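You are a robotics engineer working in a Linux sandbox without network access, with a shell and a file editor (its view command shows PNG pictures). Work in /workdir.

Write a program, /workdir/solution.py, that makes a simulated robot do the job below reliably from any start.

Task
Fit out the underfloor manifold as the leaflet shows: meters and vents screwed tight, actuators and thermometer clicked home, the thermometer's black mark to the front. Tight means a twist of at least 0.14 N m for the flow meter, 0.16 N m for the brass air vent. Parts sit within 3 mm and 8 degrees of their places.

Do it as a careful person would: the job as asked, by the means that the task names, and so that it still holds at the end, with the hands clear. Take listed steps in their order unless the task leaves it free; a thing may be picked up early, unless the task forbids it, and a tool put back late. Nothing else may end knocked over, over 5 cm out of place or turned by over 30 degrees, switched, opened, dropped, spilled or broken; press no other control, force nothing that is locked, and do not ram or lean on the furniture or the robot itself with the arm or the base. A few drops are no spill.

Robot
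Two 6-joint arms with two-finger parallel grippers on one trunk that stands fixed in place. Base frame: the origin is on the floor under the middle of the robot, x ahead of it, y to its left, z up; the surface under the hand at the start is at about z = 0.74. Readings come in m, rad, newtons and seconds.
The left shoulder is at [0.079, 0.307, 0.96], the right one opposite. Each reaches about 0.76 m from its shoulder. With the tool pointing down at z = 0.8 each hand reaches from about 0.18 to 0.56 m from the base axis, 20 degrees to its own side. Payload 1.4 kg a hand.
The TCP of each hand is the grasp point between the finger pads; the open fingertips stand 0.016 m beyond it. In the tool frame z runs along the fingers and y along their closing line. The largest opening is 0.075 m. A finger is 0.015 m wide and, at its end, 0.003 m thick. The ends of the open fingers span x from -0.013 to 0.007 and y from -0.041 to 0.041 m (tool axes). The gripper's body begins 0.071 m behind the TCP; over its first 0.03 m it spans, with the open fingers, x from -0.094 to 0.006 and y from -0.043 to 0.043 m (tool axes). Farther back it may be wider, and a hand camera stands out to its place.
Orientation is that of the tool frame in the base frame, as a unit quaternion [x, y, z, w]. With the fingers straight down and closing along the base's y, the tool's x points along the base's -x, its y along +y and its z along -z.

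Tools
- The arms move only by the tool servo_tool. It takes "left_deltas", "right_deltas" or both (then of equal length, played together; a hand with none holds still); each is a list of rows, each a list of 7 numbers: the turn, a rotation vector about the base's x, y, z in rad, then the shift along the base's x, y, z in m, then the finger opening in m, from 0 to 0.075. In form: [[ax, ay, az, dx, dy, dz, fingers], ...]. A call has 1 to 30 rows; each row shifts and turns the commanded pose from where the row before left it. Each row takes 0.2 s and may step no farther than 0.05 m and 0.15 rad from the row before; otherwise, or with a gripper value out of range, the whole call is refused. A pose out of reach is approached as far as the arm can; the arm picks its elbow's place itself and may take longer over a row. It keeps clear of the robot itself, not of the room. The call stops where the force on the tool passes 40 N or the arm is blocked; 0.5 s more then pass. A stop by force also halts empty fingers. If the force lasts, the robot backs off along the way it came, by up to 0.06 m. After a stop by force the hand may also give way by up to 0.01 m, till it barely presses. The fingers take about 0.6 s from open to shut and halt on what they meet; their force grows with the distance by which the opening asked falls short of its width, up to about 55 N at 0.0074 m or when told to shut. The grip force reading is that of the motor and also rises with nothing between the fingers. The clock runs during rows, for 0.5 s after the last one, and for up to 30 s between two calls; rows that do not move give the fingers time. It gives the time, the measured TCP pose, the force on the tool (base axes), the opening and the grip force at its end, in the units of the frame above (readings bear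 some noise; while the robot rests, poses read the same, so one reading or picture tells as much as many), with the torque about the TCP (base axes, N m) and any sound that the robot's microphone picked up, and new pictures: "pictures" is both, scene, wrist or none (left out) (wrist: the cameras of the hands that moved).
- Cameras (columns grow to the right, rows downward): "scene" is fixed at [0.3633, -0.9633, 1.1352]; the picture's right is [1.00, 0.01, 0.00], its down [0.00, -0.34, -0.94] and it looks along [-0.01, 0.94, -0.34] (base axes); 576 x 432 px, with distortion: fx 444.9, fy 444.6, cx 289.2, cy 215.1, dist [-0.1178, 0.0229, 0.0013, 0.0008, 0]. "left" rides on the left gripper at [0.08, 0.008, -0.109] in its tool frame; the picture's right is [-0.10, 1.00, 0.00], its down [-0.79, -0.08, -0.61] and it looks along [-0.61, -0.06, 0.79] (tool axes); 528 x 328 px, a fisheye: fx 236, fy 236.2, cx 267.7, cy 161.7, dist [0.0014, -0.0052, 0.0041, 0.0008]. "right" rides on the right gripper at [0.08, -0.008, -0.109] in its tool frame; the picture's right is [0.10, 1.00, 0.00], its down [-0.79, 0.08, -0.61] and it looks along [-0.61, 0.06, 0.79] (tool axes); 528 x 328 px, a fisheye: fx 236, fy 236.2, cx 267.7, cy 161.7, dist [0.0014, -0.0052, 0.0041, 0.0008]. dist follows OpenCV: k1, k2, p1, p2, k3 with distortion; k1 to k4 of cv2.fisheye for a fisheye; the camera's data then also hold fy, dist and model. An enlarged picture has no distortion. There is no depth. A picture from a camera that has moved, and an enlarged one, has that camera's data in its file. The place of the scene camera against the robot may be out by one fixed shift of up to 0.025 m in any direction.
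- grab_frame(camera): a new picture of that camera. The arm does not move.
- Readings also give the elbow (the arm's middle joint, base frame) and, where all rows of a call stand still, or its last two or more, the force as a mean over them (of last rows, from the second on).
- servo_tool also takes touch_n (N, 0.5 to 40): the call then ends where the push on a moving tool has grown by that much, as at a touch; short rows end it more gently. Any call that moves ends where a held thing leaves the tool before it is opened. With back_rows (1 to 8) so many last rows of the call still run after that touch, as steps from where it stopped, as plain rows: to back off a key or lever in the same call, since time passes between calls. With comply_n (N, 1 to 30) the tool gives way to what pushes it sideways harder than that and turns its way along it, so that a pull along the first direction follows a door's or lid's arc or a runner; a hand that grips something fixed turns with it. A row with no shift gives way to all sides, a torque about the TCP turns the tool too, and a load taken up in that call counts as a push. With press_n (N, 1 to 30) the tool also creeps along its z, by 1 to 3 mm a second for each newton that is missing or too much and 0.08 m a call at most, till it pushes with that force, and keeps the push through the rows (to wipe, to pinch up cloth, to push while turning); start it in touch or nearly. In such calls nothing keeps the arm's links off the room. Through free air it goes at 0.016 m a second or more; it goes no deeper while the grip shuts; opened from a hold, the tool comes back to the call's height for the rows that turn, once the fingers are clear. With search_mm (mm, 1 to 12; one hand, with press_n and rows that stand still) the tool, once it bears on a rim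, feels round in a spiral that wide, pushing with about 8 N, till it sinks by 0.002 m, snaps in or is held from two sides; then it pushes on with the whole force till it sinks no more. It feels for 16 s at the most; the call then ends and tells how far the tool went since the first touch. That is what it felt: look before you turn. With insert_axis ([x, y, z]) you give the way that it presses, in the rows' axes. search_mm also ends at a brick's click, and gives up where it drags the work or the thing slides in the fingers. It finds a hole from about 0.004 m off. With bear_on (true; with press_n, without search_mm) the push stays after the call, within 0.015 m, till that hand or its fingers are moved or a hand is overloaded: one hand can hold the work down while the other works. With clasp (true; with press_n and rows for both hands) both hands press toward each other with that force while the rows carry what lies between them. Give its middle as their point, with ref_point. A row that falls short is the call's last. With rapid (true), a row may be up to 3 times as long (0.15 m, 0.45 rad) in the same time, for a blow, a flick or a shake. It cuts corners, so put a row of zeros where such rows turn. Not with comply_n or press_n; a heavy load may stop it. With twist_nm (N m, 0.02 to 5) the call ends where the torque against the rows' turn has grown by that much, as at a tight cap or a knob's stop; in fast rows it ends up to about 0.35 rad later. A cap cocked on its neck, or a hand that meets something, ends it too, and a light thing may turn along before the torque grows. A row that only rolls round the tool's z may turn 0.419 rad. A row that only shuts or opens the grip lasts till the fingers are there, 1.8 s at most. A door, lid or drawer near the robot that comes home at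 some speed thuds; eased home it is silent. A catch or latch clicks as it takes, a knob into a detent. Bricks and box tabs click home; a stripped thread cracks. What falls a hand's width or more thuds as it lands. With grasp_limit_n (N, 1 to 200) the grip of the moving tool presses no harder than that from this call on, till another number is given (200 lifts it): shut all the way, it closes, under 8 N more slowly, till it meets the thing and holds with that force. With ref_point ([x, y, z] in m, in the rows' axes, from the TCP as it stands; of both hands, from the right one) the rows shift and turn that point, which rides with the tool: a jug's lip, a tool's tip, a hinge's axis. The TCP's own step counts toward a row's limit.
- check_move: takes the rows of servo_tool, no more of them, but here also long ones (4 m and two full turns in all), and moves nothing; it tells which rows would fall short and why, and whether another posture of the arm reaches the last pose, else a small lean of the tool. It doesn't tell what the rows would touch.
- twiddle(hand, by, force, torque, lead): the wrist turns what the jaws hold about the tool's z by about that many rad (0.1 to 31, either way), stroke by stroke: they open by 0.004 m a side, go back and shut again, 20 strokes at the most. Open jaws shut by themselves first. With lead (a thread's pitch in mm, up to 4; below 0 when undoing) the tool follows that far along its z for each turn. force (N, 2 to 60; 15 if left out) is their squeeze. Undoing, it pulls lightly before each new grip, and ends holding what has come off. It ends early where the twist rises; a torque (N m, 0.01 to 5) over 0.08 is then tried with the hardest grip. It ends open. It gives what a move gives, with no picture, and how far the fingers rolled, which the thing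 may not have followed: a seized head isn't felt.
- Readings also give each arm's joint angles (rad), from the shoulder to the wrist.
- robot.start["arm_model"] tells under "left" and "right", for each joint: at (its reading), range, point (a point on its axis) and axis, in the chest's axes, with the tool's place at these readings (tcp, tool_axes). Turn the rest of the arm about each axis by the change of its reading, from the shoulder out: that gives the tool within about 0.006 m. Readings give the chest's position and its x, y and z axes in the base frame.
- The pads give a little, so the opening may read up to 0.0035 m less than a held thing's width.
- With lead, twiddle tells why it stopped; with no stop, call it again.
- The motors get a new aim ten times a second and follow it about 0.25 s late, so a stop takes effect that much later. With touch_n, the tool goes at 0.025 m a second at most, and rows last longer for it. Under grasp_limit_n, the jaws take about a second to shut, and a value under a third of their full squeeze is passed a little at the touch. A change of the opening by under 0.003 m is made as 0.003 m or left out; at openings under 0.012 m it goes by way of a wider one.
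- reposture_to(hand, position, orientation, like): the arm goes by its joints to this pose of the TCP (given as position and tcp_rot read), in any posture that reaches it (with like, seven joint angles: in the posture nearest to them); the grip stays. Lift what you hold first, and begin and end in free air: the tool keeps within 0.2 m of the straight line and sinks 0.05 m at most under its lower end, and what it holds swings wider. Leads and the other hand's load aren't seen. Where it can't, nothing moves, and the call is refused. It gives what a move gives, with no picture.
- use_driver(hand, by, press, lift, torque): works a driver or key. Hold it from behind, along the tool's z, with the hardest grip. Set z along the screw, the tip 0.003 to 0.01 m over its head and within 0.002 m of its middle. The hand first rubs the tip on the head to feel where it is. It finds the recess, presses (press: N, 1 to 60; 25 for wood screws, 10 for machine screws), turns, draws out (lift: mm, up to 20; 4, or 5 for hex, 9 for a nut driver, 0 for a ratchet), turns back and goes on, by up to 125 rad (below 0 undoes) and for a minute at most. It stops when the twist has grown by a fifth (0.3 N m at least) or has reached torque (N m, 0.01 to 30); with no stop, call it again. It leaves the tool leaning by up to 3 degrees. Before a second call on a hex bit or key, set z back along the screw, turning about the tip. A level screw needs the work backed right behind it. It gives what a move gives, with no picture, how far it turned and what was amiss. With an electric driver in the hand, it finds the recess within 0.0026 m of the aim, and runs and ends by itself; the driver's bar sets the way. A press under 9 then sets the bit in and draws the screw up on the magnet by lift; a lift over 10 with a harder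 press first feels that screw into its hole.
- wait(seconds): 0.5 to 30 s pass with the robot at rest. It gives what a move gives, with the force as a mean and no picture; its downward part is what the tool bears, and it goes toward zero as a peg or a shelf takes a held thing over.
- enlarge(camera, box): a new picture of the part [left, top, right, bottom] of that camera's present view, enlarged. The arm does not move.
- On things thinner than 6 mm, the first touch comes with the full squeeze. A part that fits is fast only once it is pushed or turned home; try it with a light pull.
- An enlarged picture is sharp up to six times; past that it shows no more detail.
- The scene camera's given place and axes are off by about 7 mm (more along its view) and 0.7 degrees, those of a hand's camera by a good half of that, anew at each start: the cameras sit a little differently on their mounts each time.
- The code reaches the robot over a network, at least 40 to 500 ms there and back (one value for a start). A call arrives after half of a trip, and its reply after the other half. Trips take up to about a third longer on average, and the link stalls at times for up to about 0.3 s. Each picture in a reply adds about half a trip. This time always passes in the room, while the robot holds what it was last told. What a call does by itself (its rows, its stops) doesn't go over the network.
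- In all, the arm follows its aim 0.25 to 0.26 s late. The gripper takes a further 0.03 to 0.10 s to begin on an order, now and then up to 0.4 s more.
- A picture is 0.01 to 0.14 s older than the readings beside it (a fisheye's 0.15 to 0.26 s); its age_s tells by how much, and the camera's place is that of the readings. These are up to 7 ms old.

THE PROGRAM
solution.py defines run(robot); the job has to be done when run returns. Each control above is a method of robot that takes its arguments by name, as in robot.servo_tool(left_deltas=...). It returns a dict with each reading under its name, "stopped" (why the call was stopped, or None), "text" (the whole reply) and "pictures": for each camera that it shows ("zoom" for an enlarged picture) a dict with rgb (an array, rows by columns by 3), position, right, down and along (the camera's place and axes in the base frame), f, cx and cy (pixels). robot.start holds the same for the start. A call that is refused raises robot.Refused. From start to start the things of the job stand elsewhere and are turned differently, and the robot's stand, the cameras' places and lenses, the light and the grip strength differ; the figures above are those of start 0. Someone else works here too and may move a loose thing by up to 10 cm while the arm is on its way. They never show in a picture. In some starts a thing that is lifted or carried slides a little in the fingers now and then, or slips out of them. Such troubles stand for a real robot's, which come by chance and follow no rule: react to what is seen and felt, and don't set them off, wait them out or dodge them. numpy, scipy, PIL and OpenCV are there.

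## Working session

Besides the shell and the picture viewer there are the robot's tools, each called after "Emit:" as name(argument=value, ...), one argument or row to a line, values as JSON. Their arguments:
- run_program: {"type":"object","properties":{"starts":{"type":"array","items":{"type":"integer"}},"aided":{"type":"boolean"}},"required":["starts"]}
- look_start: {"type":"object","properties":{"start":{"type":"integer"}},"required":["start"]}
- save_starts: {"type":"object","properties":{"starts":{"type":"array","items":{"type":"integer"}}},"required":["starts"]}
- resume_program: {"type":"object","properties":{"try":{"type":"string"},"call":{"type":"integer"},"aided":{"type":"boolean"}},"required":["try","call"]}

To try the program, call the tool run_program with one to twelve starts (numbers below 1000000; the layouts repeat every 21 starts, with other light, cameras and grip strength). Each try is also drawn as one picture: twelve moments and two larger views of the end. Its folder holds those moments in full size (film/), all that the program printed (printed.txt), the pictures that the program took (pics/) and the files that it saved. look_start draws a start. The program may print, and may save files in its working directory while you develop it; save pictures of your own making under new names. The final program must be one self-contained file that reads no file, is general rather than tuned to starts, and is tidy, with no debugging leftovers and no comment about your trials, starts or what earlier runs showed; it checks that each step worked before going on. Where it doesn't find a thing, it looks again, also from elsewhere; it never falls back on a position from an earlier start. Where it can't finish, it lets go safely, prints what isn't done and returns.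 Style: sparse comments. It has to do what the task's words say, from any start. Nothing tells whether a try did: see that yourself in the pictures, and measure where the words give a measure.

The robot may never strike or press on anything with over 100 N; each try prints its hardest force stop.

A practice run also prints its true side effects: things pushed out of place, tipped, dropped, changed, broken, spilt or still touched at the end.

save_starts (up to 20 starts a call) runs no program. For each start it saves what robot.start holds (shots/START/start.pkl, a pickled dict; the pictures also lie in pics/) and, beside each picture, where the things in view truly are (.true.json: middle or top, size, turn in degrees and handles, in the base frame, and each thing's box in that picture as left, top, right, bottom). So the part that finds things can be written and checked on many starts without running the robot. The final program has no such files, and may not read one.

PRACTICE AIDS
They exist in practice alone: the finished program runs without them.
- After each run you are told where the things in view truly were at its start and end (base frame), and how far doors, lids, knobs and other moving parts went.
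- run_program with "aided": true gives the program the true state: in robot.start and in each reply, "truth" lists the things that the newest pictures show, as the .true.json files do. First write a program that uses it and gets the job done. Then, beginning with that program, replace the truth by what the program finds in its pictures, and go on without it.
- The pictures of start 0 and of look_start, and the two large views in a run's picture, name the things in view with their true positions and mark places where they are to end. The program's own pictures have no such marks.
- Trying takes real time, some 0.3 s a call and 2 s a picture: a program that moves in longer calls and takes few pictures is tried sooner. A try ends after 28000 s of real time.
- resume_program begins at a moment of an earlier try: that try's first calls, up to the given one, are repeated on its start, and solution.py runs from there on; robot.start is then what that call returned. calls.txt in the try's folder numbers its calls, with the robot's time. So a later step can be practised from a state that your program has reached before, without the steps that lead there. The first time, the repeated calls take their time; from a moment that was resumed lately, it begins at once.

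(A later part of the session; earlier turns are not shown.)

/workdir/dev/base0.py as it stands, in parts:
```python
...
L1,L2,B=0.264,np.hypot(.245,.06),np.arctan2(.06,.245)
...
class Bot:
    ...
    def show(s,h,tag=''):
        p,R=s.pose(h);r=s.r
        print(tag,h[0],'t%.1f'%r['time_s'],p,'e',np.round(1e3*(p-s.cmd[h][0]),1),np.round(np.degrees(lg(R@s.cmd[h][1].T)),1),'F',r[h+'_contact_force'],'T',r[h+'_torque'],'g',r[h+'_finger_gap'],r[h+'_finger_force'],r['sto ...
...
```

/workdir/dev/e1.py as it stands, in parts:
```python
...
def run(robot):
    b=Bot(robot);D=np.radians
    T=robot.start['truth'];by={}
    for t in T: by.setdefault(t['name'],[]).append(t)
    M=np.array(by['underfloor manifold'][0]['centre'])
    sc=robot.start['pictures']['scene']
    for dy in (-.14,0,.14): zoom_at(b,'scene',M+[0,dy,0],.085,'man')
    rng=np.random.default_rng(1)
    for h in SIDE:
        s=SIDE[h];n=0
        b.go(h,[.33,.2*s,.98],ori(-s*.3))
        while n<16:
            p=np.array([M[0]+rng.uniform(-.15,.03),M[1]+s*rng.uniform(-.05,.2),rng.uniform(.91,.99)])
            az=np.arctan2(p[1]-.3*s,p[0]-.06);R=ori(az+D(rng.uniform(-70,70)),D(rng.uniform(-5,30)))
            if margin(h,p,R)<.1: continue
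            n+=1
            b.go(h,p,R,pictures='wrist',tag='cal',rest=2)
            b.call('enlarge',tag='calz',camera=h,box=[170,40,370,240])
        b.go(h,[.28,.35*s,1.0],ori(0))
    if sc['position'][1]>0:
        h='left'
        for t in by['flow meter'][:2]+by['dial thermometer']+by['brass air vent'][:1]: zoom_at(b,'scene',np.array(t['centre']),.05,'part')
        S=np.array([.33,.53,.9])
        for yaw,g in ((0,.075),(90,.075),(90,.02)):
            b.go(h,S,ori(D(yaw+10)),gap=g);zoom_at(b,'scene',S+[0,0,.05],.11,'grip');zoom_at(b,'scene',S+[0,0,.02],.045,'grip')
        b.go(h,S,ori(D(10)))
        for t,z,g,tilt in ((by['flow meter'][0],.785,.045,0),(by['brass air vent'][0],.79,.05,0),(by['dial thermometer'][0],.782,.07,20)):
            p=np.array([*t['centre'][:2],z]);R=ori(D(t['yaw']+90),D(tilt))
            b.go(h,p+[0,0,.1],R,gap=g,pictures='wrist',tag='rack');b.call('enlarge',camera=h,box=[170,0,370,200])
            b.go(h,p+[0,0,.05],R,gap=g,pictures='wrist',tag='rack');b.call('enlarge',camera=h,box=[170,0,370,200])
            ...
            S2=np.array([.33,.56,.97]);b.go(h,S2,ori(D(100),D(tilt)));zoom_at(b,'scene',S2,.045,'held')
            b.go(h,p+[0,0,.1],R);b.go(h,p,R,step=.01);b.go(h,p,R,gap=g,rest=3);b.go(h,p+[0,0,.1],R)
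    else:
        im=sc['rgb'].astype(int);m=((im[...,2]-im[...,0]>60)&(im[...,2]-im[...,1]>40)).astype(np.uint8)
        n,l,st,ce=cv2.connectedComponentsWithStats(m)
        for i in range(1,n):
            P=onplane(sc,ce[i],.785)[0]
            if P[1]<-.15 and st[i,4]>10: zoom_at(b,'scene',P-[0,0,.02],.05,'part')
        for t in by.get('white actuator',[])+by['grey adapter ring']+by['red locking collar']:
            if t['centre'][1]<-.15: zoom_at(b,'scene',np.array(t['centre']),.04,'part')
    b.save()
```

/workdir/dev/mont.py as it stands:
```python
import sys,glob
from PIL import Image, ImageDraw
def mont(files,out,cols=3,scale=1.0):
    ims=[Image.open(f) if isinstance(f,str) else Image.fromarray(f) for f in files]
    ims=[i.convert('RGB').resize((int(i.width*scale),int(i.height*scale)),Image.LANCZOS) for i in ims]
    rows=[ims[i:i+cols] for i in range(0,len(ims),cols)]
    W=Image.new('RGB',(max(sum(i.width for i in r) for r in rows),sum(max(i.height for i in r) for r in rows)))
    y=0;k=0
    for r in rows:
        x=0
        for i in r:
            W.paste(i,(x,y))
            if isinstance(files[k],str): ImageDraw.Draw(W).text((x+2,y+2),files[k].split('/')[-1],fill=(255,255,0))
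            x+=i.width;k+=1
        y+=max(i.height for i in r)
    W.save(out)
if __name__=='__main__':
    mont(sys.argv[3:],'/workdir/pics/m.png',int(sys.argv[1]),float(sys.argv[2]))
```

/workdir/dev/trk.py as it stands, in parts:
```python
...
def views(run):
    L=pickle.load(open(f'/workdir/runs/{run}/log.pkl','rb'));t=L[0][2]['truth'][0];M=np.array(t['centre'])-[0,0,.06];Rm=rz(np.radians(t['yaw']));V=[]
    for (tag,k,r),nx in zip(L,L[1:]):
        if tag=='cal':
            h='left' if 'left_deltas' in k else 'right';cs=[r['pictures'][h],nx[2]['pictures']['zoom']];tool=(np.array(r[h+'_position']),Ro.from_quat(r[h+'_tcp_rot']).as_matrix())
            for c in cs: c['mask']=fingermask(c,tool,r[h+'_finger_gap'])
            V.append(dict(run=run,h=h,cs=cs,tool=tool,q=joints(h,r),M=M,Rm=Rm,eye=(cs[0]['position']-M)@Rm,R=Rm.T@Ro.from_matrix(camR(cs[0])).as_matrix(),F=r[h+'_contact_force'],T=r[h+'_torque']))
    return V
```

```bash
cd /workdir; mkdir -p src; cat > src/10_geometry.py <<'E'
"""Fits out the underfloor manifold: meters, vents, collars, thermometer, rings, actuators."""
import itertools
from dataclasses import dataclass

import cv2
import numpy as np
from scipy.spatial.transform import Rotation

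MM = 0.001
DEG = np.pi / 180
TABLE = 0.74
X, Y, Z = np.eye(3)


# ---------------------------------------------------------------- poses

def rot(vector):
    return Rotation.from_rotvec(vector).as_matrix()


def unrot(matrix):
    return Rotation.from_matrix(matrix).as_rotvec()


def about(axis, angle):
    return rot(np.multiply.outer(angle, axis))


def norm(v):
    return np.linalg.norm(v, axis=-1)


def unit(v):
    return v / np.maximum(norm(v), 1e-12)[..., None]


def wrap(angle):
    return (angle + np.pi) % (2 * np.pi) - np.pi


def heading(v):
    return np.arctan2(v[..., 1], v[..., 0])


def pose(p=(0, 0, 0), R=np.eye(3)):
    p = np.asarray(p, float)
    T = np.zeros(np.broadcast_shapes(p.shape[:-1], R.shape[:-2]) + (4, 4))
    T[..., :3, :3], T[..., :3, 3], T[..., 3, 3] = R, p, 1
    return T


def inv(T):
    return np.linalg.inv(T)


def carry(T, points):
    """Points given in the frame T (or in each of many), in the outer frame."""
    points = np.asarray(points, float)
    if points.ndim == 1:
        return T[..., :3, :3] @ points + T[..., :3, 3]
    return points @ np.swapaxes(T[..., :3, :3], -1, -2) + T[..., None, :3, 3]


def shifted(T, by):
    return pose(T[..., :3, 3] + by, T[..., :3, :3])


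def swung(T, vector, centre):
    R = rot(vector)
    return pose(centre - R @ centre, R) @ T


def nudged(T, twist):
    return pose(T[..., :3, 3] + twist[..., 3:], rot(twist[..., :3]) @ T[..., :3, :3])


def twist_between(A, B):
    return np.r_[unrot(B[:3, :3] @ A[:3, :3].T), B[:3, 3] - A[:3, 3]]


def line(A, B, step, turn=0.13):
    twist = twist_between(A, B)
    n = max(1, int(np.ceil(max(norm(twist[:3]) / turn, norm(twist[3:]) / step))))
    return nudged(A, np.outer(np.arange(1, n + 1) / n, twist))


def grid(*axes):
    return np.stack(np.meshgrid(*axes, indexing="ij"), -1).reshape(-1, len(axes))


def span(half, step):
    n = int(round(half / step))
    return np.arange(-n, n + 1) * step


def attitude(yaw, lean):
    """Tool axes with a level closing line, the fingers leaning from straight down toward yaw."""
    return about(Z, yaw) @ about(Y, np.pi - lean)


# ---------------------------------------------------------------- arm kinematics

JOINT_LOW = np.array([-2.5, -1.535, 0.035, -1.535, -1.535, -2.059])
JOINT_HIGH = np.array([2.5, 2.059, 3.054, 1.535, 1.535, 2.059])
UPPER_ARM, FOREARM, ELBOW_BEND = 0.264, np.hypot(0.245, 0.06), np.arctan2(0.06, 0.245)
LINKS = np.array([[0.02, 0, 0], [0, 0, UPPER_ARM], [-0.06, 0, 0.245], [0, 0, 0.074], [0, 0, 0], [0.044, 0, 0.1663]])
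JOINT_AXES = np.array([Z, Y, Y, Y, -X, Z])


def forward(base, q):
    """The tool's pose, and a point and the axis of each joint."""
    p, R, points, axes = base + np.zeros(q.shape[:-1] + (3,)), np.eye(3), [], []
    for i in range(6):
        R = R @ about(JOINT_AXES[i], q[..., i])
        points.append(p)
        axes.append(R @ JOINT_AXES[i])
        p = p + R @ LINKS[i]
    return pose(p, R), np.stack(points, -2), np.stack(axes, -2)


def inverse(base, T):
    """Joint angles for tool poses, and about how many metres are left to the arm's limits."""
    wrist = carry(T, -LINKS[5]) - base
    swing = heading(wrist)
    R = about(Z, -swing) @ T[..., :3, :3]
    pitch = np.arctan2(R[..., 0, 2], R[..., 2, 2]) % (2 * np.pi)
    side = np.arcsin(np.clip(R[..., 1, 2], -1, 1))
    out = norm(wrist[..., :2]) - LINKS[0, 0] - LINKS[3, 2] * np.sin(pitch)
    up = wrist[..., 2] - LINKS[3, 2] * np.cos(pitch)
    length = np.hypot(out, up)
    bend = np.arccos(np.clip((length ** 2 - UPPER_ARM ** 2 - FOREARM ** 2) / (2 * UPPER_ARM * FOREARM), -1, 1))
    shoulder = np.arctan2(out, up) - np.arctan2(FOREARM * np.sin(bend), UPPER_ARM + FOREARM * np.cos(bend))
    elbow = bend + ELBOW_BEND
    roll = heading((about(X, side) @ about(Y, -pitch) @ R)[..., 0])
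    q = np.stack([swing, shoulder, elbow, pitch - shoulder - elbow, side, roll], -1)
    room = np.minimum(q - JOINT_LOW, JOINT_HIGH - q).min(-1)
    return q, np.minimum(UPPER_ARM + FOREARM - length, 0.1 * room)
E
cat > src/20_shapes.py <<'E'


# ---------------------------------------------------------------- shapes (measures in mm)

class Shape:
    """Solids for hiding and collision, edges for fitting, and coloured surface points."""

    def __init__(self, name):
        self.name = name
        self.cylinders, self.boxes, self.barrels = np.zeros((0, 5)), np.zeros((0, 6)), np.zeros((0, 4))
        self.edges, self.skin, self.tints = np.zeros((0, 7)), np.zeros((0, 3)), np.zeros(0, str)

    def ring(self, r, z, x=0, y=0, stripe=False, count=None):
        count = count or max(24, int(3 * r))
        a = np.arange(count) * 2 * np.pi / count
        out, along = np.c_[np.cos(a), np.sin(a), 0 * a], np.c_[-np.sin(a), np.cos(a), 0 * a]
        self.edges = np.r_[self.edges, np.c_[(r * out + (x, y, z)) * MM, along * r * a[1] * MM, 0 * a + stripe]]

    def outline(self, corners, step=8, closed=True):
        corners = np.array(corners, float)
        for a, b in zip(corners, np.roll(corners, -1, 0)[:None if closed else -1]):
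            n = max(2, int(norm(b - a) / step))
            points = a + np.outer((np.arange(n) + 0.5) / n, b - a)
            self.edges = np.r_[self.edges, np.c_[points * MM, np.tile((b - a) / n * MM, (n, 1)), np.zeros(n)]]

    def rectangle(self, x0, x1, y0, y1, z, step=8):
        self.outline([(x0, y0, z), (x1, y0, z), (x1, y1, z), (x0, y1, z)], step)

    def paint(self, tint, points):
        self.skin, self.tints = np.r_[self.skin, np.array(points) * MM], np.r_[self.tints, [tint] * len(points)]

    def paint_round(self, tint, r, z, x=0, y=0, count=12):
        a = np.arange(count) * 2 * np.pi / count
        self.paint(tint, np.c_[x + r * np.cos(a), y + r * np.sin(a), z + 0 * a])

    def cylinder(self, r, z0, z1, x=0, y=0, sides=0):
        self.cylinders = np.r_[self.cylinders, [np.array([x, y, z0, z1, r]) * MM]]
        for z in np.linspace(z0 + 1.2, z1 - 1.2, sides):
            self.barrels = np.r_[self.barrels, [np.array([x, y, z, r]) * MM]]

    def box(self, x0, x1, y0, y1, z0, z1):
        self.boxes = np.r_[self.boxes, [np.array([x0, y0, z0, x1, y1, z1]) * MM]]

    def finish(self):
        c = self.cylinders
        self.low = np.r_[self.boxes[:, :3], np.c_[c[:, :2] - c[:, 4:], c[:, 2]]].min(0)
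        self.high = np.r_[self.boxes[:, 3:], np.c_[c[:, :2] + c[:, 4:], c[:, 3]]].max(0)
        self.middle, self.size = (self.low + self.high) / 2, norm(self.high - self.low) / 2
        self.radius, self.height = self.high[0], self.high[2]
        return self

    def edges_from(self, eye):
        """Rows of point, tangent step and stripe flag, with the outlines of round sides as seen from eye."""
        b, rows = self.barrels, [self.edges]
        to_eye = eye[:2] - b[:, :2]
        for side in (1, -1):
            a = heading(to_eye) + side * np.arccos(np.minimum(1, b[:, 3] / norm(to_eye)))
            points = b[:, :3] + b[:, 3:] * np.c_[np.cos(a), np.sin(a), 0 * a]
            rows.append(np.c_[points, np.tile([0, 0, 2 * MM, 0], (len(b), 1))])
        return np.vstack(rows)

    def hides(self, points, eye, grow):
        o, d = points[:, None], (eye - points)[:, None] + 1e-12
        a, b = (self.boxes[:, :3] - grow - o) / d, (self.boxes[:, 3:] + grow - o) / d
        hidden = (np.maximum(np.minimum(a, b).max(2), 0) < np.minimum(np.maximum(a, b).min(2), 1)).any(1)
        c = self.cylinders
        off = o[..., :2] - c[:, :2]
        square, mixed = (d[..., :2] ** 2).sum(2), (off * d[..., :2]).sum(2)
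        root = np.sqrt(np.maximum(mixed ** 2 - square * ((off ** 2).sum(2) - (c[:, 4] + grow) ** 2), 0))
        a, b = (c[:, 2] - grow - o[..., 2]) / d[..., 2], (c[:, 3] + grow - o[..., 2]) / d[..., 2]
        enter = np.maximum(np.maximum((-mixed - root) / square, np.minimum(a, b)), 0)
        leave = np.minimum(np.minimum((-mixed + root) / square, np.maximum(a, b)), 1)
        return hidden | (enter < leave).any(1)

    def distance(self, points):
        best = np.full(len(points), np.inf)
        for b in self.boxes:
            over = np.maximum(b[:3] - points, points - b[3:])
            best = np.minimum(best, norm(np.maximum(over, 0)) + np.minimum(over.max(1), 0))
        for x, y, z0, z1, r in self.cylinders:
            out, over = np.hypot(points[:, 0] - x, points[:, 1] - y) - r, np.maximum(z0 - points[:, 2], points[:, 2] - z1)
            best = np.minimum(best, np.hypot(np.maximum(out, 0), np.maximum(over, 0)) + np.minimum(np.maximum(out, over), 0))
        return best


LOOPS = (-82.5, -27.5, 27.5, 82.5)


def manifold_shape():
    s = Shape("manifold")

    def port(x, y, foot, top, r, bore):
        for radius, z in ((r - 0.2, top - 0.6), (bore, top - 0.6), (r - 0.35, foot)):
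            s.ring(radius, z, x, y, count=24)
        s.cylinder(r - 0.35, foot, top - 0.6, x, y, sides=3)
        s.paint_round("brass", r - 2, top, x, y, 3)

    for x in LOOPS:
        port(x, 48, 97, 107, 12, 6.5)
        s.ring(10.4, 99.6, x, -48, count=24)
        s.cylinder(10.35, 81, 99.6, x, -48, sides=5)
        s.cylinder(16, 72, 81, x, -48)
        s.cylinder(1.5, 99, 103, x, -48)
        s.paint_round("brass", 6, 101, x, -48, 4)
        s.paint("white", [(x - 27.5, 48, 97), (x + 29, -48, 72)])
    port(-138, 48, 97, 117, 8, 3.4)
    s.box(-210, 210, -95, 95, 0, 14.2)
    s.rectangle(-210, 210, -95, 95, 14.3)
    s.rectangle(-85.2, 85.2, -89.9, -75.8, 14.3)
    s.paint("white", [(x, -83, 14.5) for x in (-80, 20, 80)] + [(x, -48, 72) for x in (-150, -130, -110)])
    s.paint("brown", grid((-190, -160, 150, 170, 195), (-82, 0, 82), [14.5]))
    for x in (-115, 115):
        s.rectangle(x - 12, x + 12, -88, 88, 17)
    for y, top, tint in ((48, 97, "red"), (-48, 72, "blue")):
        port(146.1, y, top, top + 10, 14, 8.1)
        s.box(-203, 178, y - 17, y + 17, top - 34, top)
        s.box(-188, -177, y - 20, y + 20, top + 4, top + 23)
        s.paint(tint, [(-182.5, y + dy, top + 23) for dy in (-12, 0, 12)])
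        for x in (-115, 115):
            s.box(x - 11, x + 11, y - 19, y + 19, 17, top - 30)
        for x in LOOPS:
            s.cylinder(10, top - 52, top - 30, x, y)
    return s.finish()


def rack_shape():
    s = Shape("rack")
    s.box(-85, 85, -105, 105, 0, 20)
    s.rectangle(-85, 85, -105, 105, 20)
    return s.finish()


def meter_shape():
    s = Shape("flow meter")
    s.cylinder(6, 0, 6)
    s.cylinder(11.8, 6, 21.5, sides=6)
    s.cylinder(7.4, 22, 61.5, sides=14)
    s.cylinder(4.5, 61, 66)
    s.ring(11.8, 6.3)
    s.ring(11.6, 21.5)
    s.ring(7.4, 22)
    for z in (30, 37, 44, 51, 58):
        s.ring(7.55, z, stripe=True)
    s.paint_round("brass", 12, 14)
    s.paint_round("white", 7.5, 55)
    return s.finish()


def vent_shape():
    s = Shape("air vent")
    s.cylinder(7.5, 0, 6)
    s.cylinder(10.5, 6, 16)
    s.cylinder(14.9, 16, 50, sides=12)
    s.cylinder(5, 50, 60, sides=4)
    s.ring(14.9, 16)
    s.ring(14.9, 49.5)
    s.ring(5, 50)
    s.ring(4.8, 59.8)
    s.paint_round("brass", 15, 25)
    s.paint_round("brass", 15, 40)
    return s.finish()


def thermometer_shape():
    s = Shape("thermometer")
    s.cylinder(3, 0, 20, sides=6)
    s.cylinder(19.9, 20, 32.5, sides=5)
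    s.ring(19.9, 20)
    s.ring(19.9, 32)
    s.rectangle(-5, 5, -12, -8, 33, step=1)
    for r in (14.5, 17.3):
        s.outline([(r * np.cos(a), r * np.sin(a), 33) for a in np.linspace(-25, 205, 24) * DEG], closed=False)
    s.paint_round("white", 6, 33)
    s.paint("red", [(15.9 * np.cos(a), 15.9 * np.sin(a), 33) for a in np.array([-10, 30, 70]) * DEG])
    s.paint("blue", [(-15.9 * np.cos(a), 15.9 * np.sin(a), 33) for a in np.array([-10, 30, 70]) * DEG])
    return s.finish()


def sleeve_shape(name, tint, r, bore, height):
    s = Shape(name)
    s.cylinder(r, 0, height, sides=6)
    for z in (0.3, height - 0.3):
        s.ring(r, z)
        s.ring(bore, z)
    for radius, z in (((r + bore) / 2, 0), (r, height / 2), ((r + bore) / 2, height)):
        s.paint_round(tint, radius, z)
    return s.finish()


def actuator_shape():
    s = Shape("actuator")
    s.cylinder(19.5, 0, 42, sides=14)
    s.cylinder(11, 42, 51)
    s.ring(19.9, 0.3)
    s.ring(11, 0.3)
    s.ring(19.9, 12, stripe=True)
    s.ring(19, 42)
    s.ring(11, 46)
    s.ring(11, 50.7)
    for r, z in ((15, 0), (20, 5), (20, 22), (20, 35), (15, 45)):
        s.paint_round("white", r, z)
    s.paint_round("blue", 6, 51)
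    s.paint_round("blue", 11, 48.5)
    return s.finish()


def stand_shape():
    s = Shape("robot stand")
    s.box(-100, 175, -440, 440, 790, 860)
    return s.finish()


MANIFOLD, RACK, STAND = manifold_shape(), rack_shape(), stand_shape()
METER, VENT, THERMOMETER, ACTUATOR = meter_shape(), vent_shape(), thermometer_shape(), actuator_shape()
COLLAR = sleeve_shape("locking collar", "red", 13.1, 8.1, 18)
RING = sleeve_shape("adapter ring", "grey", 17.5, 11.1, 15)

# Sections of a finger along the tool's z: its back edge and its thickness. Its front is at FINGER_FRONT.
FINGER = np.array([(16, -6, 2.5), (9, -14, 4), (2, -21, 5.5), (-6, -30, 7.5), (-14, -38, 11), (-23, -48, 16),
                   (-33, -61, 22), (-44, -100, 31), (-58, -100, 33)]) * MM
FINGER_FRONT = 6 * MM


def finger_points(gap):
    """Corner points by side, section and corner."""
    return np.array([[[(x, side * (gap / 2 + y), z) for x, y in
                       ((FINGER_FRONT, 0), (FINGER_FRONT, thick), ((FINGER_FRONT + back) / 2, thick),
                        ((FINGER_FRONT + back) / 2, 0), (back, thick if z < -0.04 else thick / 2), (back, 0))]
                      for z, back, thick in FINGER] for side in (1, -1)])


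def fingertip_shape(gap):
    s = Shape("fingertips")
    for side in (1, -1):
        y = gap / MM / 2
        corners = [(6, y + 6.9, -10), (6, y + 2.2, 16), (6, y, 16), (-6, y, 16), (-30, y, -6.5)]
        s.outline(np.array(corners) * (1, side, 1), step=1, closed=False)
    return s


class Body:
    def __init__(self, shape, where):
        self.shape, self.pose = shape, where

    @property
    def middle(self):
        return carry(self.pose, self.shape.middle)

    @property
    def upright(self):
        return self.pose[2, 2] > 0.9

    def hides(self, points, eye, grow):
        to_middle, rays = self.middle - eye, unit(points - eye)
        near = norm(np.cross(rays, to_middle)) < self.shape.size + 3 * MM
        hidden, local = np.zeros(len(points), bool), inv(self.pose)
        if near.any():
            hidden[near] = self.shape.hides(carry(local, points[near]), carry(local, eye), grow)
        return hidden

    def distance(self, points, within):
        """Distance of points from the body; beyond `within` it is only a lower bound."""
        local = carry(inv(self.pose), points)
        result = np.maximum(self.shape.low - local, local - self.shape.high).max(-1)
        near = result < within
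        result[near] = self.shape.distance(local[near])
        return result
E
cat > src/30_vision.py <<'E'


# ---------------------------------------------------------------- pictures and model fitting

class Picture:
    def __init__(self, data, camera):
        self.rgb, self.camera = data["rgb"], camera
        self.f = np.array([data["f"], data.get("fy", data["f"])])
        self.centre = np.array([data["cx"], data["cy"]])
        self.fisheye = np.array(data["dist"]) if data.get("model") == "fisheye" else None
        self.size = np.array(self.rgb.shape[1::-1])
        self.soft = 1.0 if self.fisheye is not None else 1.6
        self.smooth = cv2.GaussianBlur(self.rgb.astype(np.float32), (0, 0), 0.65 * self.soft)
        r, g, b = cv2.split(self.smooth)
        self.channels = cv2.merge([0.3 * r + 0.59 * g + 0.11 * b, (r + g) / 2 - b, r - g])
        self.blind = np.ones(self.rgb.shape[:2], np.uint8)
        self.blind[4:-4, 4:-4] = 0
        if self.fisheye is not None:
            rows, columns = np.indices(self.blind.shape)
            self.blind[np.hypot(columns - self.centre[0], rows - self.centre[1]) > 1.08 * self.f[0]] = 1
        self.cache = {}

    @property
    def eye(self):
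        return self.camera[:3, 3]

    def project(self, points):
        p = (points - self.eye) @ self.camera[:3, :3]
        if self.fisheye is None:
            return p[..., :2] / np.maximum(p[..., 2:], 1e-4) * self.f + self.centre
        r = np.maximum(norm(p[..., :2]), 1e-12)
        angle = np.arctan2(r, p[..., 2])
        bent = angle * np.polyval([*self.fisheye[::-1], 1], angle ** 2)
        return p[..., :2] * (bent / r)[..., None] * self.f + self.centre

    def at(self, image, pixels):
        p = np.clip(np.rint(pixels), 0, self.size - 1).astype(int)
        return image[p[..., 1], p[..., 0]]

    def mask_out(self, points):
        ahead = (points - self.eye) @ self.camera[:3, 2] > 0.01
        if ahead.sum() > 2:
            cv2.fillConvexPoly(self.blind, cv2.convexHull(self.project(points[ahead]).astype(np.int32)), 1)

    def sees(self, points, others=(), body=None):
        seen = self.at(self.blind, self.project(points)) == 0
        for other in ([body] if body else []) + [o for o in others if o is not body]:
            seen[seen] = ~other.hides(points[seen], self.eye, -0.4 * MM if other is body else 0.8 * MM)
        return seen

    def edge_distances(self):
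        """Distance to the nearest edge, for each of eight edge directions."""
        if "edges" not in self.cache:
            gx, gy = (cv2.Sobel(self.channels, cv2.CV_32F, i, 1 - i) for i in (1, 0))
            angle = np.arctan2(2 * (gx * gy).sum(2), (gx * gx - gy * gy).sum(2)) / 2
            size = np.sqrt((gx * gx + gy * gy).sum(2)) * self.soft
            edges = cv2.Canny((size * np.cos(angle)).astype(np.int16), (size * np.sin(angle)).astype(np.int16),
                              35, 70, L2gradient=True) > 0
            self.cache["edges"] = [
                cv2.distanceTransform((~edges | (np.cos(2 * angle - k * np.pi / 4) < 0.68)).astype(np.uint8), cv2.DIST_L2, 3)
                for k in range(8)]
        return self.cache["edges"]

    def closeness(self, blur):
        if blur not in self.cache:
            maps = [np.exp(-0.5 * (d / blur) ** 2) for d in self.edge_distances()]
            width = int(10 * blur) | 1
            self.cache[blur] = np.array([m - 0.6 * cv2.blur(m, (width, width)) for m in maps]) * (self.blind == 0)
        return self.cache[blur]

    def edge_offsets(self, pixels, normals, stripes, reach):
        """Places and weights of the strongest edges (or dark stripes) along each normal."""
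        steps = span(reach + 1, 0.5)
        along = normals[:, ::-1] * (1, -1)
        profile = 0
        for k in (-1, 0, 1):
            p = ((pixels + k * along)[:, None] + steps[:, None] * normals[:, None]).astype(np.float32)
            profile = profile + cv2.remap(self.channels, p[..., 0], p[..., 1], cv2.INTER_CUBIC,
                                          borderMode=cv2.BORDER_REPLICATE) / 3
        strength = norm(np.gradient(profile, 0.5, axis=1))
        grey = np.pad(profile[stripes, :, 0], ((0, 0), (5, 5)), "edge")
        strength[stripes] = (grey[:, :-10] + grey[:, 10:]) / 2 - grey[:, 5:-5]
        a, b, c = strength[:, :-2], strength[:, 1:-1], strength[:, 2:]
        peaks = np.where((b > a) & (b >= c) & (b > 2.5), b, 0)
        places = steps[1:-1] + np.clip(0.25 * (a - c) / np.minimum(a - 2 * b + c, -1e-6), -1, 1)
        best = np.argsort(-peaks, 1)[:, :4]
        peaks = np.take_along_axis(peaks, best, 1)
        return np.take_along_axis(places, best, 1), peaks / (peaks + 8 / self.soft)


def seen_edges(body, picture, others):
    """Points, tangent steps and stripe flags of the body's edges that the picture should show."""
    rows = body.shape.edges_from(carry(inv(body.pose), picture.eye))
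    points = carry(body.pose, rows[:, :3])
    seen = picture.sees(points, others, body)
    return points[seen], rows[seen, 3:6] @ body.pose[:3, :3].T, rows[seen, 6] > 0


def match_scores(body, picture, others, poses, blur, most=150):
    """How well the body's edges lie on the picture's at each of the poses, which are near its own."""
    points, steps, _ = seen_edges(body, picture, others)
    if len(points) < 10:
        return np.zeros(len(poses))
    lengths = np.cumsum(np.minimum(norm(picture.project(points + steps) - picture.project(points)), 3 * blur))
    chosen = np.unique(np.searchsorted(lengths, np.linspace(0, lengths[-1], most, endpoint=False)))
    points, steps = points[chosen], steps[chosen]
    way = np.rint(heading(picture.project(points + 0.1 * steps) - picture.project(points)) / (np.pi / 8) + 4).astype(int) % 8
    p = np.clip(np.rint(picture.project(carry(poses @ inv(body.pose), points))), 0, picture.size - 1).astype(int)
    return picture.closeness(blur)[way, p[..., 1], p[..., 0]].mean(1)


@dataclass
class Fit:
    pose: np.ndarray
    score: float = 0.0
    count: int = 0
    information: np.ndarray = None
    pull: np.ndarray = None


def edge_terms(body, picture, others, width):
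    points, steps, stripes = seen_edges(body, picture, others)
    if len(points) < 3:
        return None
    pixels = picture.project(points)
    slopes = np.stack([picture.project(points + 1e-5 * axis) - pixels for axis in (X, Y, Z)], 2) / 1e-5
    along = (slopes @ steps[..., None])[..., 0]
    normals = unit(along)[:, ::-1] * (1, -1)
    gradient = (normals[:, None] @ slopes)[:, 0]
    places, weights = picture.edge_offsets(pixels, normals, stripes, 2.5 * width)
    jacobian = np.c_[np.cross(points - body.pose[:3, 3], gradient), gradient]
    return jacobian / width, places / width, weights, np.minimum(1, norm(along) / 3)


def fit(body, pictures, others, spread, start=None, widths=(2.5, 1.6, 1.1, 0.8)):
    """Pulls the body's edges onto the pictures'. The columns of spread are the twists by which its pose may be off."""
    trial = Body(body.shape, body.pose if start is None else start)
    others = [o for o in others if o is not body]
    prior = np.linalg.inv(spread @ spread.T + 1e-10 * np.eye(6))
    for width in widths:
        terms = [t for t in (edge_terms(trial, p, others, width * p.soft) for p in pictures) if t]
        if not terms:
            return Fit(trial.pose)
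        J, places, strengths, shares = (np.concatenate(t) for t in zip(*terms))
        off, step, each = twist_between(body.pose, trial.pose), np.zeros(6), np.arange(len(J))
        for _ in range(8):
            misses = places - (J @ step)[:, None]
            weights = strengths * np.exp(-0.5 * misses ** 2)
            best = weights.argmax(1)
            weights = weights[each, best] * shares
            information, pull = (J.T * weights) @ J, (J.T * weights) @ misses[each, best]
            change = np.linalg.solve(information + prior, pull - prior @ (off + step))
            step += change
        trial.pose = nudged(trial.pose, step)
    return Fit(trial.pose, weights.sum() / shares.sum(), int(shares.sum()), information, pull - information @ change)


def leeway(turn=(0, 0, 0), shift=(0, 0, 0), axes=np.eye(3)):
    """A spread for fit, from degrees about and millimetres along the given axes."""
    return np.kron(np.eye(2), axes) * np.r_[np.multiply(turn, DEG), np.multiply(shift, MM)]
E
cat > src/40_calibration.py <<'E'


# ---------------------------------------------------------------- self-calibration

class Calibration:
    """Kalman filter over the errors of both arms and their cameras, and the manifold's place on the table."""

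    OFFSET, SAG, BASE, MOUNT, PLAY, DRIFT = (slice(*s) for s in ((0, 6), (6, 9), (9, 15), (15, 21), (21, 27), (27, 30)))
    SIGMA = np.r_[[0.02] + [0.035] * 5, 0.001, 0.002, 0.003, 0.003, 0.005, 0.001, [1.5 * MM] * 3, [0.005] * 3, [3.5 * MM] * 3,
                  0.0015, 0.002, 0.003, 0.003, 0.002, 0.002, [0.5 * MM] * 3]
    START = {"left": 0, "right": 30}

    def __init__(self):
        self.state = np.zeros(63)
        self.covariance = np.diag(np.r_[self.SIGMA, self.SIGMA, 0.05, 0.05, 0.2] ** 2)
        for hand in self.START:
            self.of(hand)[self.SAG] = 0.001, 0.003, 0.004

    def of(self, hand):
        return self.state[self.START[hand]:][:30]

    @property
    def manifold(self):
        x, y, yaw = self.state[60:]
        return pose((x, y, TABLE), about(Z, yaw))

    def move_manifold(self, where, shift, turn):
        self.state[60:] = where[0, 3], where[1, 3], heading(where[:3, 0])
        self.covariance[60:, 60:] += np.diag([shift, shift, turn]) ** 2

    def forget_play(self, hand, change):
        keep = np.ones(63)
        keep[self.START[hand]:][21:30] = np.exp(-np.r_[np.abs(change) / 0.2, [norm(change) / 0.6] * 3])
        fresh = np.r_[self.SIGMA, self.SIGMA, 0, 0, 0] ** 2 * (1 - keep ** 2)
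        self.covariance = self.covariance * np.outer(keep, keep) + np.diag(fresh)

    @staticmethod
    def gravity(tool, points, axes):
        masses = [((points[1] + points[2]) / 2, 1.5), ((points[2] + points[3]) / 2, 1.0), (points[4], 0.8),
                  (points[4] + 0.08 * tool[:3, 2], 0.7)]
        lever = np.cross(axes[1], Z)
        return np.array([sum(9.8 * m * (p - points[j]) @ lever for p, m in masses[j - 1:]) for j in (1, 2, 3)])

    def error(self, arm, q):
        """Takes the tool's pose as read at these joint angles to its true pose."""
        s = self.of(arm.name)
        read, points, axes = forward(arm.base, q)
        true_q = q + s[self.OFFSET] + s[self.PLAY] + arm.lash
        true_q[1:4] += s[self.SAG] * self.gravity(read, points, axes)
        true = swung(forward(arm.base, true_q)[0], s[self.BASE][:3], arm.base)
        return shifted(true, s[self.BASE][3:] + s[self.DRIFT]) @ inv(read)

    def mount(self, arm):
        return nudged(arm.mount, self.of(arm.name)[self.MOUNT])

    def sensitivity(self, arm, point):
        """The twist, at a point, by which all that the hand's camera sees appears off, for each unknown."""
        tool, points, axes = forward(arm.base, arm.q)

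        def turns(axes, centres):
            return np.c_[axes, np.cross(axes, point - centres)]

        def shifts(axes):
            return np.c_[0 * axes, axes]

        joints, own = turns(axes, points), arm.tool[:3, :3].T
        A = np.zeros((6, 63))
        A[:, self.START[arm.name]:][:, :30] = -np.vstack([
            joints, joints[1:4] * self.gravity(tool, points, axes)[:, None], turns(np.eye(3), arm.base), shifts(np.eye(3)),
            turns(own, arm.camera[:3, 3]), shifts(own), joints, shifts(np.eye(3))]).T
        return A

    def manifold_sensitivity(self, arm):
        A = self.sensitivity(arm, self.manifold[:3, 3])
        A[[3, 4, 2], [60, 61, 62]] = 1
        return A

    def finger_sensitivity(self, arm):
        used = np.zeros(63)
        used[self.START[arm.name]:][self.MOUNT] = 1
        return self.sensitivity(arm, arm.tool[:3, 3]) * used

    def spread(self, A):
        values, vectors = np.linalg.eigh(A @ self.covariance @ A.T)
        return vectors * np.sqrt(np.maximum(values, 0))

    def learn(self, arm, result, expected, sensitivity):
        """Takes in a fit of something whose pose should be expected()."""
        in_camera, before, P = inv(arm.camera) @ result.pose, self.state.copy(), self.covariance
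        for _ in range(4):
            A = sensitivity(arm)
            off = twist_between(expected(), arm.camera @ in_camera) + A @ (self.state - before)
            gain = P @ A.T @ np.linalg.inv(np.eye(6) + result.information @ A @ P @ A.T)
            self.state = before + gain @ (result.information @ off + result.pull)
            arm.locate()
        P = P - gain @ result.information @ A @ P
        self.covariance = (P + P.T) / 2
E
cat > src/50_arm.py <<'E'


# ---------------------------------------------------------------- one arm

class Trouble(Exception):
    """A step did not go as planned."""


class Arm:
    """Moves and looks in true coordinates, as far as the calibration knows them."""

    LASH = np.array([0.001, 0, 0, 0, 0.0024, 0.0022])
    WIDE = 0.075

    def __init__(self, robot, name, calibration):
        self.robot, self.name, self.calibration = robot, name, calibration
        self.side = 1 if name == "left" else -1
        self.base = np.array([0.06, 0.3 * self.side, 0.96])
        self.lash, self.q, self.opening = np.zeros(6), None, self.WIDE
        self.held, self.grip = None, None
        self.read(robot.start)
        self.aim = self.reading
        self.lens = robot.start["pictures"][name]
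        axes = np.array([self.lens[k] for k in ("right", "down", "along")]).T
        self.mount = inv(self.reading) @ pose(self.lens["position"], rot(unrot(axes)))

    def read(self, reply):
        angles = reply[self.name + "_joint angles"]
        q = np.array([-self.side * angles[0], angles[1], angles[3], angles[4],
                      self.side * (angles[5] - np.pi / 2), -self.side * angles[6]])
        if self.q is not None:
            change = np.where(np.abs(q - self.q) > 0.0015, q - self.q, 0)
            self.lash = np.clip(self.lash - change, -self.LASH, self.LASH)
            self.calibration.forget_play(self.name, change)
        self.q, self.reply = q, reply
        self.reading = pose(reply[self.name + "_position"], forward(self.base, q)[0][:3, :3])
        self.gap = reply[self.name + "_finger_gap"]
        self.force = np.array(reply.get(self.name + "_mean force", reply[self.name + "_contact_force"]))
        self.torque = np.array(reply[self.name + "_torque"])
        self.locate()

    def locate(self):
        self.tool = self.calibration.error(self, self.q) @ self.reading
        if self.held:
            self.held.pose = self.tool @ self.grip

    @property
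    def camera(self):
        return self.tool @ self.calibration.mount(self)

    def as_read(self, target):
        wanted = inv(self.calibration.error(self, self.q)) @ target
        for _ in range(2):
            wanted = inv(self.calibration.error(self, inverse(self.base, wanted)[0])) @ target
        return wanted

    def room(self, targets):
        """Metres left to the arm's limits at each of the poses."""
        q, room = inverse(self.base, targets)
        q = q - self.calibration.of(self.name)[Calibration.OFFSET]
        return np.minimum(room, 0.1 * np.minimum(q - JOINT_LOW, JOINT_HIGH - q).min(-1))

    def send(self, rows, **options):
        for first in range(0, len(rows), 30):
            chunk = [[*map(float, row), float(self.opening)] for row in rows[first:first + 30]]
            self.read(self.robot.servo_tool(**{self.name + "_deltas": chunk}, **options))
            for row in chunk:
                self.aim = nudged(self.aim, np.array(row[:6]))
            if self.reply["stopped"]:
                self.aim = self.reading
                return False
        return True

    def follow(self, targets, rest=0, **options):
        rows, aim = [], self.aim
        for target in targets:
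            for step in line(aim, self.as_read(target), 0.048, 0.148):
                rows.append(twist_between(aim, step))
                aim = step
        return self.send(rows + [np.zeros(6)] * rest, **options)

    @property
    def goal(self):
        return self.calibration.error(self, self.q) @ self.aim

    def move(self, target, step=0.02, **options):
        return self.follow(line(self.goal, target, step), **options)

    def settle(self, target, within=0.5 * MM, tries=5, weights=(1, 1, 0.5)):
        """Edges the command on until the tool itself is at the target."""
        for _ in range(tries):
            off = twist_between(self.tool, target)
            if norm(off[3:] * weights) < within and norm(off[:3]) < 0.8 * DEG:
                break
            count = int(max(norm(off[3:]) / 0.01, norm(off[:3]) / 0.05)) + 1
            self.send([0.75 * off / count] * count)
        return norm((target[:3, 3] - self.tool[:3, 3]) * weights)

    def set_gap(self, opening, **options):
        self.opening = float(np.clip(opening, 0, self.WIDE))
        self.send([np.zeros(6)] * 2, **options)

    def picture(self, data):
        picture = Picture(data, self.camera)
        grow = 1.5 * MM + 2 * np.sqrt(np.diag(self.calibration.covariance)[Calibration.START[self.name]:][18:21].max())
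        picture.bare = picture.blind.copy()
        around = grow * np.r_[np.eye(3), -np.eye(3)]
        for finger in finger_points(self.gap):
            for a, b in zip(finger, finger[1:]):
                picture.mask_out(carry(self.tool, (np.r_[a, b][:, None] + around).reshape(-1, 3)))
        picture.mask_out(carry(self.tool, grid((-0.11, 0.008), span(0.075, 0.025), (-0.052, -0.1))))
        return picture

    def look(self):
        return self.picture(self.robot.grab_frame(camera=self.name)["pictures"][self.name])

    def zoom(self, point, radius):
        """An enlarged picture of a ball round the point, or None if that is out of sight."""
        whole = Picture(self.lens, self.camera)
        pixel = whole.project(point)
        if whole.at(whole.blind, pixel):
            return None
        half = np.clip(whole.f[0] * radius / norm(point - whole.eye), 36, 110)
        pixel = np.clip(pixel, half, whole.size - half)
        box = [int(v) for v in (*(pixel - half), *(pixel + half))]
        return self.picture(self.robot.enlarge(camera=self.name, box=box)["pictures"]["zoom"])
E
cat > dev/hooks.py <<'E'


# ================================================================ DEV HOOKS
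import pickle as _pickle, os as _os, time as _time, traceback as _tb
np.set_printoptions(precision=4, suppress=True, linewidth=200)
_N = [0]
DBG = dict(dir='dbg', calls=0, save=True)
def dlog(*a):
    with open(DBG.get('log', 'dev.txt'), 'a') as f: print('[%d]' % DBG['calls'], *a, file=f)
def mm(v, n=1): return np.round(np.asarray(v) * 1e3, n).tolist()
def dg(v, n=1): return np.round(np.asarray(v) / DEG, n).tolist()
def overlay(body, picture, others=(), k=1):
    im = np.ascontiguousarray(picture.rgb).copy()
    im[picture.blind > 0] = im[picture.blind > 0] * 0.8 + np.array([0, 0, 50])
    im = cv2.resize(im, None, fx=k, fy=k, interpolation=cv2.INTER_CUBIC)
    pts, _, _ = seen_edges(body, picture, others)
    t = edge_terms(body, picture, others, picture.soft)
    if t:
        w = (t[2] * np.exp(-0.5 * t[1] ** 2)).max(1)
        for u, wi in zip(picture.project(pts), w):
            cv2.circle(im, tuple(np.round((u * k + (k - 1) / 2) * 16).astype(int)), 16, (0, 255, 0) if wi > .3 else (255, 0, 255), -1, cv2.LINE_AA, 4)
    return im
_fit = fit
def fit(body, pictures, others, spread, start=None, **k):
    r = _fit(body, pictures, others, spread, start, **k)
    if DBG['save']:
        _N[0] += 1
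        _os.makedirs(DBG['dir'], exist_ok=True)
        d = twist_between(body.pose, r.pose)
        dlog('   fit#%d %s s=%.2f n=%d d=%s %s' % (_N[0], body.shape.name, r.score, r.count, mm(d[3:]), dg(d[:3])))
        im = overlay(Body(body.shape, r.pose), pictures[-1], [o for o in others if o is not body])
        cv2.imwrite('%s/%04d.jpg' % (DBG['dir'], _N[0]), im[..., ::-1], [cv2.IMWRITE_JPEG_QUALITY, 88])
    return r
_KNOWN = ('time_s', 'left_', 'right_', 'chest', 'left joints', 'right joints')
class _Rec:
    def __init__(s, robot):
        s._r = robot; s.start = robot.start; s.Refused = robot.Refused
        s._f = open('log.pkl', 'wb'); s._put('start', {}, robot.start)
    def _put(s, name, k, r):
        r = dict(r); r['pictures'] = {c: dict(p, rgb=cv2.imencode('.png', p['rgb'], [cv2.IMWRITE_PNG_COMPRESSION, 1])[1]) for c, p in r.get('pictures', {}).items()}
        _pickle.dump((name, k, r), s._f); s._f.flush()
    def __getattr__(s, name):
        def call(**k):
            r = getattr(s._r, name)(**k); DBG['calls'] += 1; s._put(name, k, r)
            if name not in ('enlarge', 'grab_frame'):
                extra = [l for l in r['text'].split('\n') if l and not l.startswith(_KNOWN)]
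                if extra or r.get('stopped'): dlog('   !', name, 'stopped=%s' % r.get('stopped'), extra)
            return r
        return call
def readlog(path):
    f = open(path, 'rb')
    while True:
        try: name, k, r = _pickle.load(f)
        except Exception: return
        for p in r['pictures'].values(): p['rgb'] = cv2.imdecode(p['rgb'], 1)
        yield name, k, r
E
cat > dev/tail.py <<'E'
_run = run
def run(robot):
    t = _time.time()
    try: _run(_Rec(robot))
    except Exception: dlog(_tb.format_exc()); print(_tb.format_exc()[-600:])
    dlog('real time', _time.time() - t, 'cpu', _time.process_time())
E
cat > dev/ld.py <<'E'
import glob,sys
sys.path.insert(0,'/workdir/dev')
from mont import mont
for _f in sorted(glob.glob('/workdir/src/*.py'))+['/workdir/dev/hooks.py']: exec(compile(open(_f).read(),_f,'exec'))
DBG['save']=False;DBG['log']='/dev/stdout'
import pickle,time,json
E
cat > dev/t.py <<'E'
exec(open('dev/ld.py').read())
class R: pass
out=[];D=[]
for run in ['006_start8','006_start17']:
    L=pickle.load(open(f'runs/{run}/log.pkl','rb'));rob=R();rob.start=L[0][2]
    cal=Calibration();arms={h:Arm(rob,h,cal) for h in('left','right')}
    t=rob.start['truth'][0];cal.move_manifold(pose(t['centre'],about(Z,t['yaw']*DEG)),0,0)
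    for (tag,k,r),nx in zip(L,L[1:]):
        if not k: continue
        h='left' if 'left_deltas' in k else 'right' if 'right_deltas' in k else None
        if not h: continue
        a=arms[h];a.read(r)
        if tag in('cal','rack'):
            ps=[a.picture(r['pictures'][h]),a.picture(nx[2]['pictures']['zoom'])]
        if tag=='rack': D.append((run,h,'rack',ps,a.tool,a.gap))
        if tag=='cal':
            t0=time.time();b=Body(MANIFOLD,cal.manifold);S=cal.spread(cal.manifold_sensitivity(a))
            c=np.array([swung(b.pose,w,ps[0].eye) for w in grid(span(.09,.012),span(.09,.012),span(.09,.03))@ps[0].camera[:3,:3].T])
            s=match_scores(b,ps[0],[],c,2.5);f=fit(b,ps[:1],[],2*S,c[s.argmax()]);f=fit(b,ps,[],2*S,f.pose,widths=(1.2,.8))
            P=carry(inv(b.pose),a.tool[:3,3]);e=carry(f.pose,P)-a.tool[:3,3]
            D.append((run,h,'cal',ps,a.tool,a.gap,f.pose))
            cal.learn(a,f,lambda:cal.manifold,cal.manifold_sensitivity)
            out.append('%s %.2f %.2f %d %s %s %.1fs'%(h[0],s.max(),f.score,f.count,mm(e),dg(twist_between(b.pose,f.pose)[:3]),time.time()-t0))
    print(cal.state[60:],t['centre'],t['yaw']*DEG)
for i in range(32): print(out[i].ljust(60),out[32+i])
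E
time python3 dev/t.py
```

```text
[ 0.55    0.0559 -1.6831] [0.549, 0.058, 0.8] -1.6755160819145565
[ 0.5069  0.0157 -1.564 ] [0.502, 0.016, 0.8] -1.5533430342749532
l 0.61 0.70 226 [-0.8, -2.2, -3.3] [-1.0, 1.5, 2.8] 0.2s     l 0.55 0.75 339 [-4.8, 5.1, -7.6] [0.1, 2.5, 4.3] 0.2s
l 0.49 0.72 927 [-12.8, 1.2, -0.6] [-0.9, 1.4, -0.6] 0.2s    l 0.53 0.73 931 [-4.9, -4.0, -1.0] [-1.1, 2.9, -0.9] 0.3s
l 0.59 0.68 703 [-0.9, -1.6, 1.3] [0.2, -0.1, -0.1] 0.2s     l 0.63 0.74 837 [0.1, 0.6, 1.1] [0.1, -0.1, -0.0] 0.2s
l 0.56 0.69 978 [0.6, 3.2, -0.5] [-0.1, 0.1, 0.6] 0.3s       l 0.62 0.74 899 [0.2, 1.7, -0.0] [-0.1, 0.2, 0.3] 0.2s
l 0.52 0.68 391 [0.5, -0.8, 1.3] [-0.0, -0.0, -0.2] 0.2s     l 0.65 0.75 548 [-0.6, -0.7, -0.0] [0.2, -0.1, -0.1] 0.2s
l 0.56 0.68 858 [-2.2, -0.3, -0.5] [-0.2, 0.1, -0.1] 0.3s    l 0.55 0.71 572 [0.0, -0.6, -0.9] [-0.1, -0.4, -0.1] 0.2s
l 0.53 0.71 835 [-0.5, -0.8, 1.5] [-0.2, -0.2, 0.1] 0.2s     l 0.63 0.77 836 [0.5, 1.3, 0.6] [-0.1, 0.1, 0.1] 0.2s
l 0.53 0.65 873 [-0.5, 0.5, -1.1] [0.2, 0.1, 0.0] 0.2s       l 0.58 0.75 818 [0.9, 0.2, 1.1] [-0.1, 0.0, 0.1] 0.3s
l 0.51 0.68 607 [1.0, 0.2, 0.5] [0.0, 0.1, 0.2] 0.2s         l 0.56 0.72 862 [-0.9, 0.1, -0.5] [0.1, 0.1, -0.1] 0.3s
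l 0.62 0.45 825 [-4.6, -0.9, -1.5] [0.5, 0.7, -0.7] 0.2s     l 0.56 0.71 698 [-0.5, -1.5, 0.4] [0.2, 0.1, -0.1] 0.3s
l 0.48 0.66 273 [4.3, -0.2, 1.6] [-0.1, -1.0, 0.3] 0.2s      l 0.62 0.63 743 [-0.2, 1.2, -1.6] [-0.1, 0.1, 0.4] 0.2s
l 0.62 0.62 838 [0.2, 0.6, -2.1] [-0.1, -0.1, 0.2] 0.2s      l 0.52 0.69 273 [0.8, 0.4, 1.0] [0.0, -0.3, -0.2] 0.2s
l 0.67 0.72 711 [-0.7, -0.8, -0.5] [0.1, -0.0, -0.0] 0.2s    l 0.62 0.71 755 [-1.1, -0.6, -1.0] [0.1, 0.0, -0.1] 0.3s
l 0.60 0.68 510 [-0.2, 0.3, 1.4] [-0.1, -0.0, 0.1] 0.1s      l 0.60 0.77 813 [0.7, 0.5, 1.0] [-0.1, -0.2, 0.2] 0.3s
l 0.59 0.70 829 [1.1, -0.1, -0.6] [-0.0, 0.0, -0.0] 0.2s     l 0.61 0.73 638 [-0.6, 0.6, -0.3] [-0.1, 0.2, -0.1] 0.3s
l 0.56 0.65 719 [-1.4, -0.7, 0.9] [0.0, 0.0, -0.4] 0.2s      l 0.58 0.74 801 [0.7, -0.3, -0.3] [-0.0, 0.1, -0.0] 0.2s
r 0.51 0.72 751 [-10.1, 3.0, -3.3] [2.1, 0.0, -0.1] 0.2s     r 0.37 0.41 577 [-6.0, -6.9, -5.3] [-3.0, 4.4, -1.8] 0.2s
r 0.59 0.73 666 [1.9, -1.5, -1.0] [-0.2, 0.2, 0.2] 0.2s      r 0.44 0.70 780 [-11.4, -5.8, 6.2] [1.4, -1.5, 0.8] 0.3s
r 0.58 0.71 695 [0.8, -1.8, -0.2] [0.0, -0.1, -0.0] 0.2s     r 0.45 0.72 820 [-9.4, -12.2, 1.8] [1.1, -0.9, -0.2] 0.3s
r 0.58 0.72 882 [0.7, -0.2, 1.3] [0.2, -0.0, -0.3] 0.2s      r 0.57 0.70 751 [-1.1, -1.0, -0.2] [0.7, -0.2, 0.3] 0.3s
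r 0.59 0.71 667 [-1.4, -0.1, -0.7] [-0.0, -0.0, 0.1] 0.2s    r 0.56 0.55 694 [-4.6, 3.8, -1.1] [0.2, 0.3, -0.2] 0.3s
r 0.59 0.69 656 [-0.1, -0.4, 1.3] [0.1, -0.2, 0.1] 0.2s      r 0.55 0.70 831 [2.9, -3.0, -1.5] [-0.5, -0.5, 0.2] 0.3s
r 0.61 0.64 284 [-1.2, -1.3, -1.8] [-0.2, 0.0, -0.0] 0.2s    r 0.62 0.72 831 [2.2, -0.4, 2.5] [0.8, -0.1, -0.2] 0.3s
r 0.59 0.75 548 [-0.3, 2.8, 0.6] [0.1, 0.1, 0.1] 0.2s        r 0.57 0.73 828 [-2.1, -1.8, -2.2] [-0.3, 0.4, 0.1] 0.3s
r 0.58 0.61 548 [0.7, -0.4, -0.4] [-0.0, 0.1, -0.3] 0.2s     r 0.60 0.71 781 [-1.7, 2.0, 1.9] [0.4, 0.2, -0.0] 0.3s
r 0.62 0.72 430 [0.9, -0.4, -0.2] [-0.0, -0.2, 0.1] 0.2s     r 0.56 0.70 808 [1.5, -2.7, -0.9] [-0.3, -0.1, 0.0] 0.2s
r 0.60 0.67 504 [-0.9, 0.2, 0.0] [-0.0, 0.1, 0.3] 0.2s       r 0.56 0.66 405 [0.0, 1.3, -0.1] [-0.4, -0.3, 0.5] 0.2s
r 0.49 0.60 917 [5.5, 7.3, 3.5] [0.2, -0.4, 0.5] 0.3s        r 0.59 0.70 519 [-3.0, -0.8, 0.8] [0.2, 0.5, 0.0] 0.2s
r 0.61 0.71 700 [-1.7, -2.8, -0.1] [-0.1, 0.3, -0.5] 0.2s    r 0.59 0.69 571 [0.6, 1.5, 1.0] [0.3, -0.5, -0.3] 0.2s
r 0.57 0.73 748 [-0.8, -0.8, -1.3] [-0.1, 0.1, -0.1] 0.2s    r 0.59 0.71 524 [0.7, -1.3, 0.3] [0.1, 0.1, -0.2] 0.2s
r 0.59 0.71 631 [-0.6, 2.6, 0.9] [0.2, -0.2, 0.3] 0.2s       r 0.61 0.74 433 [1.7, -0.9, -2.1] [-0.5, -0.1, 0.1] 0.2s
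r 0.59 0.73 849 [0.8, 0.0, 0.6] [-0.1, 0.0, -0.2] 0.2s       r 0.58 0.70 475 [-1.8, 1.4, 1.2] [0.1, 0.1, 0.2] 0.2s
real	0m17.682s
user	0m15.229s
sys	0m2.467s
```

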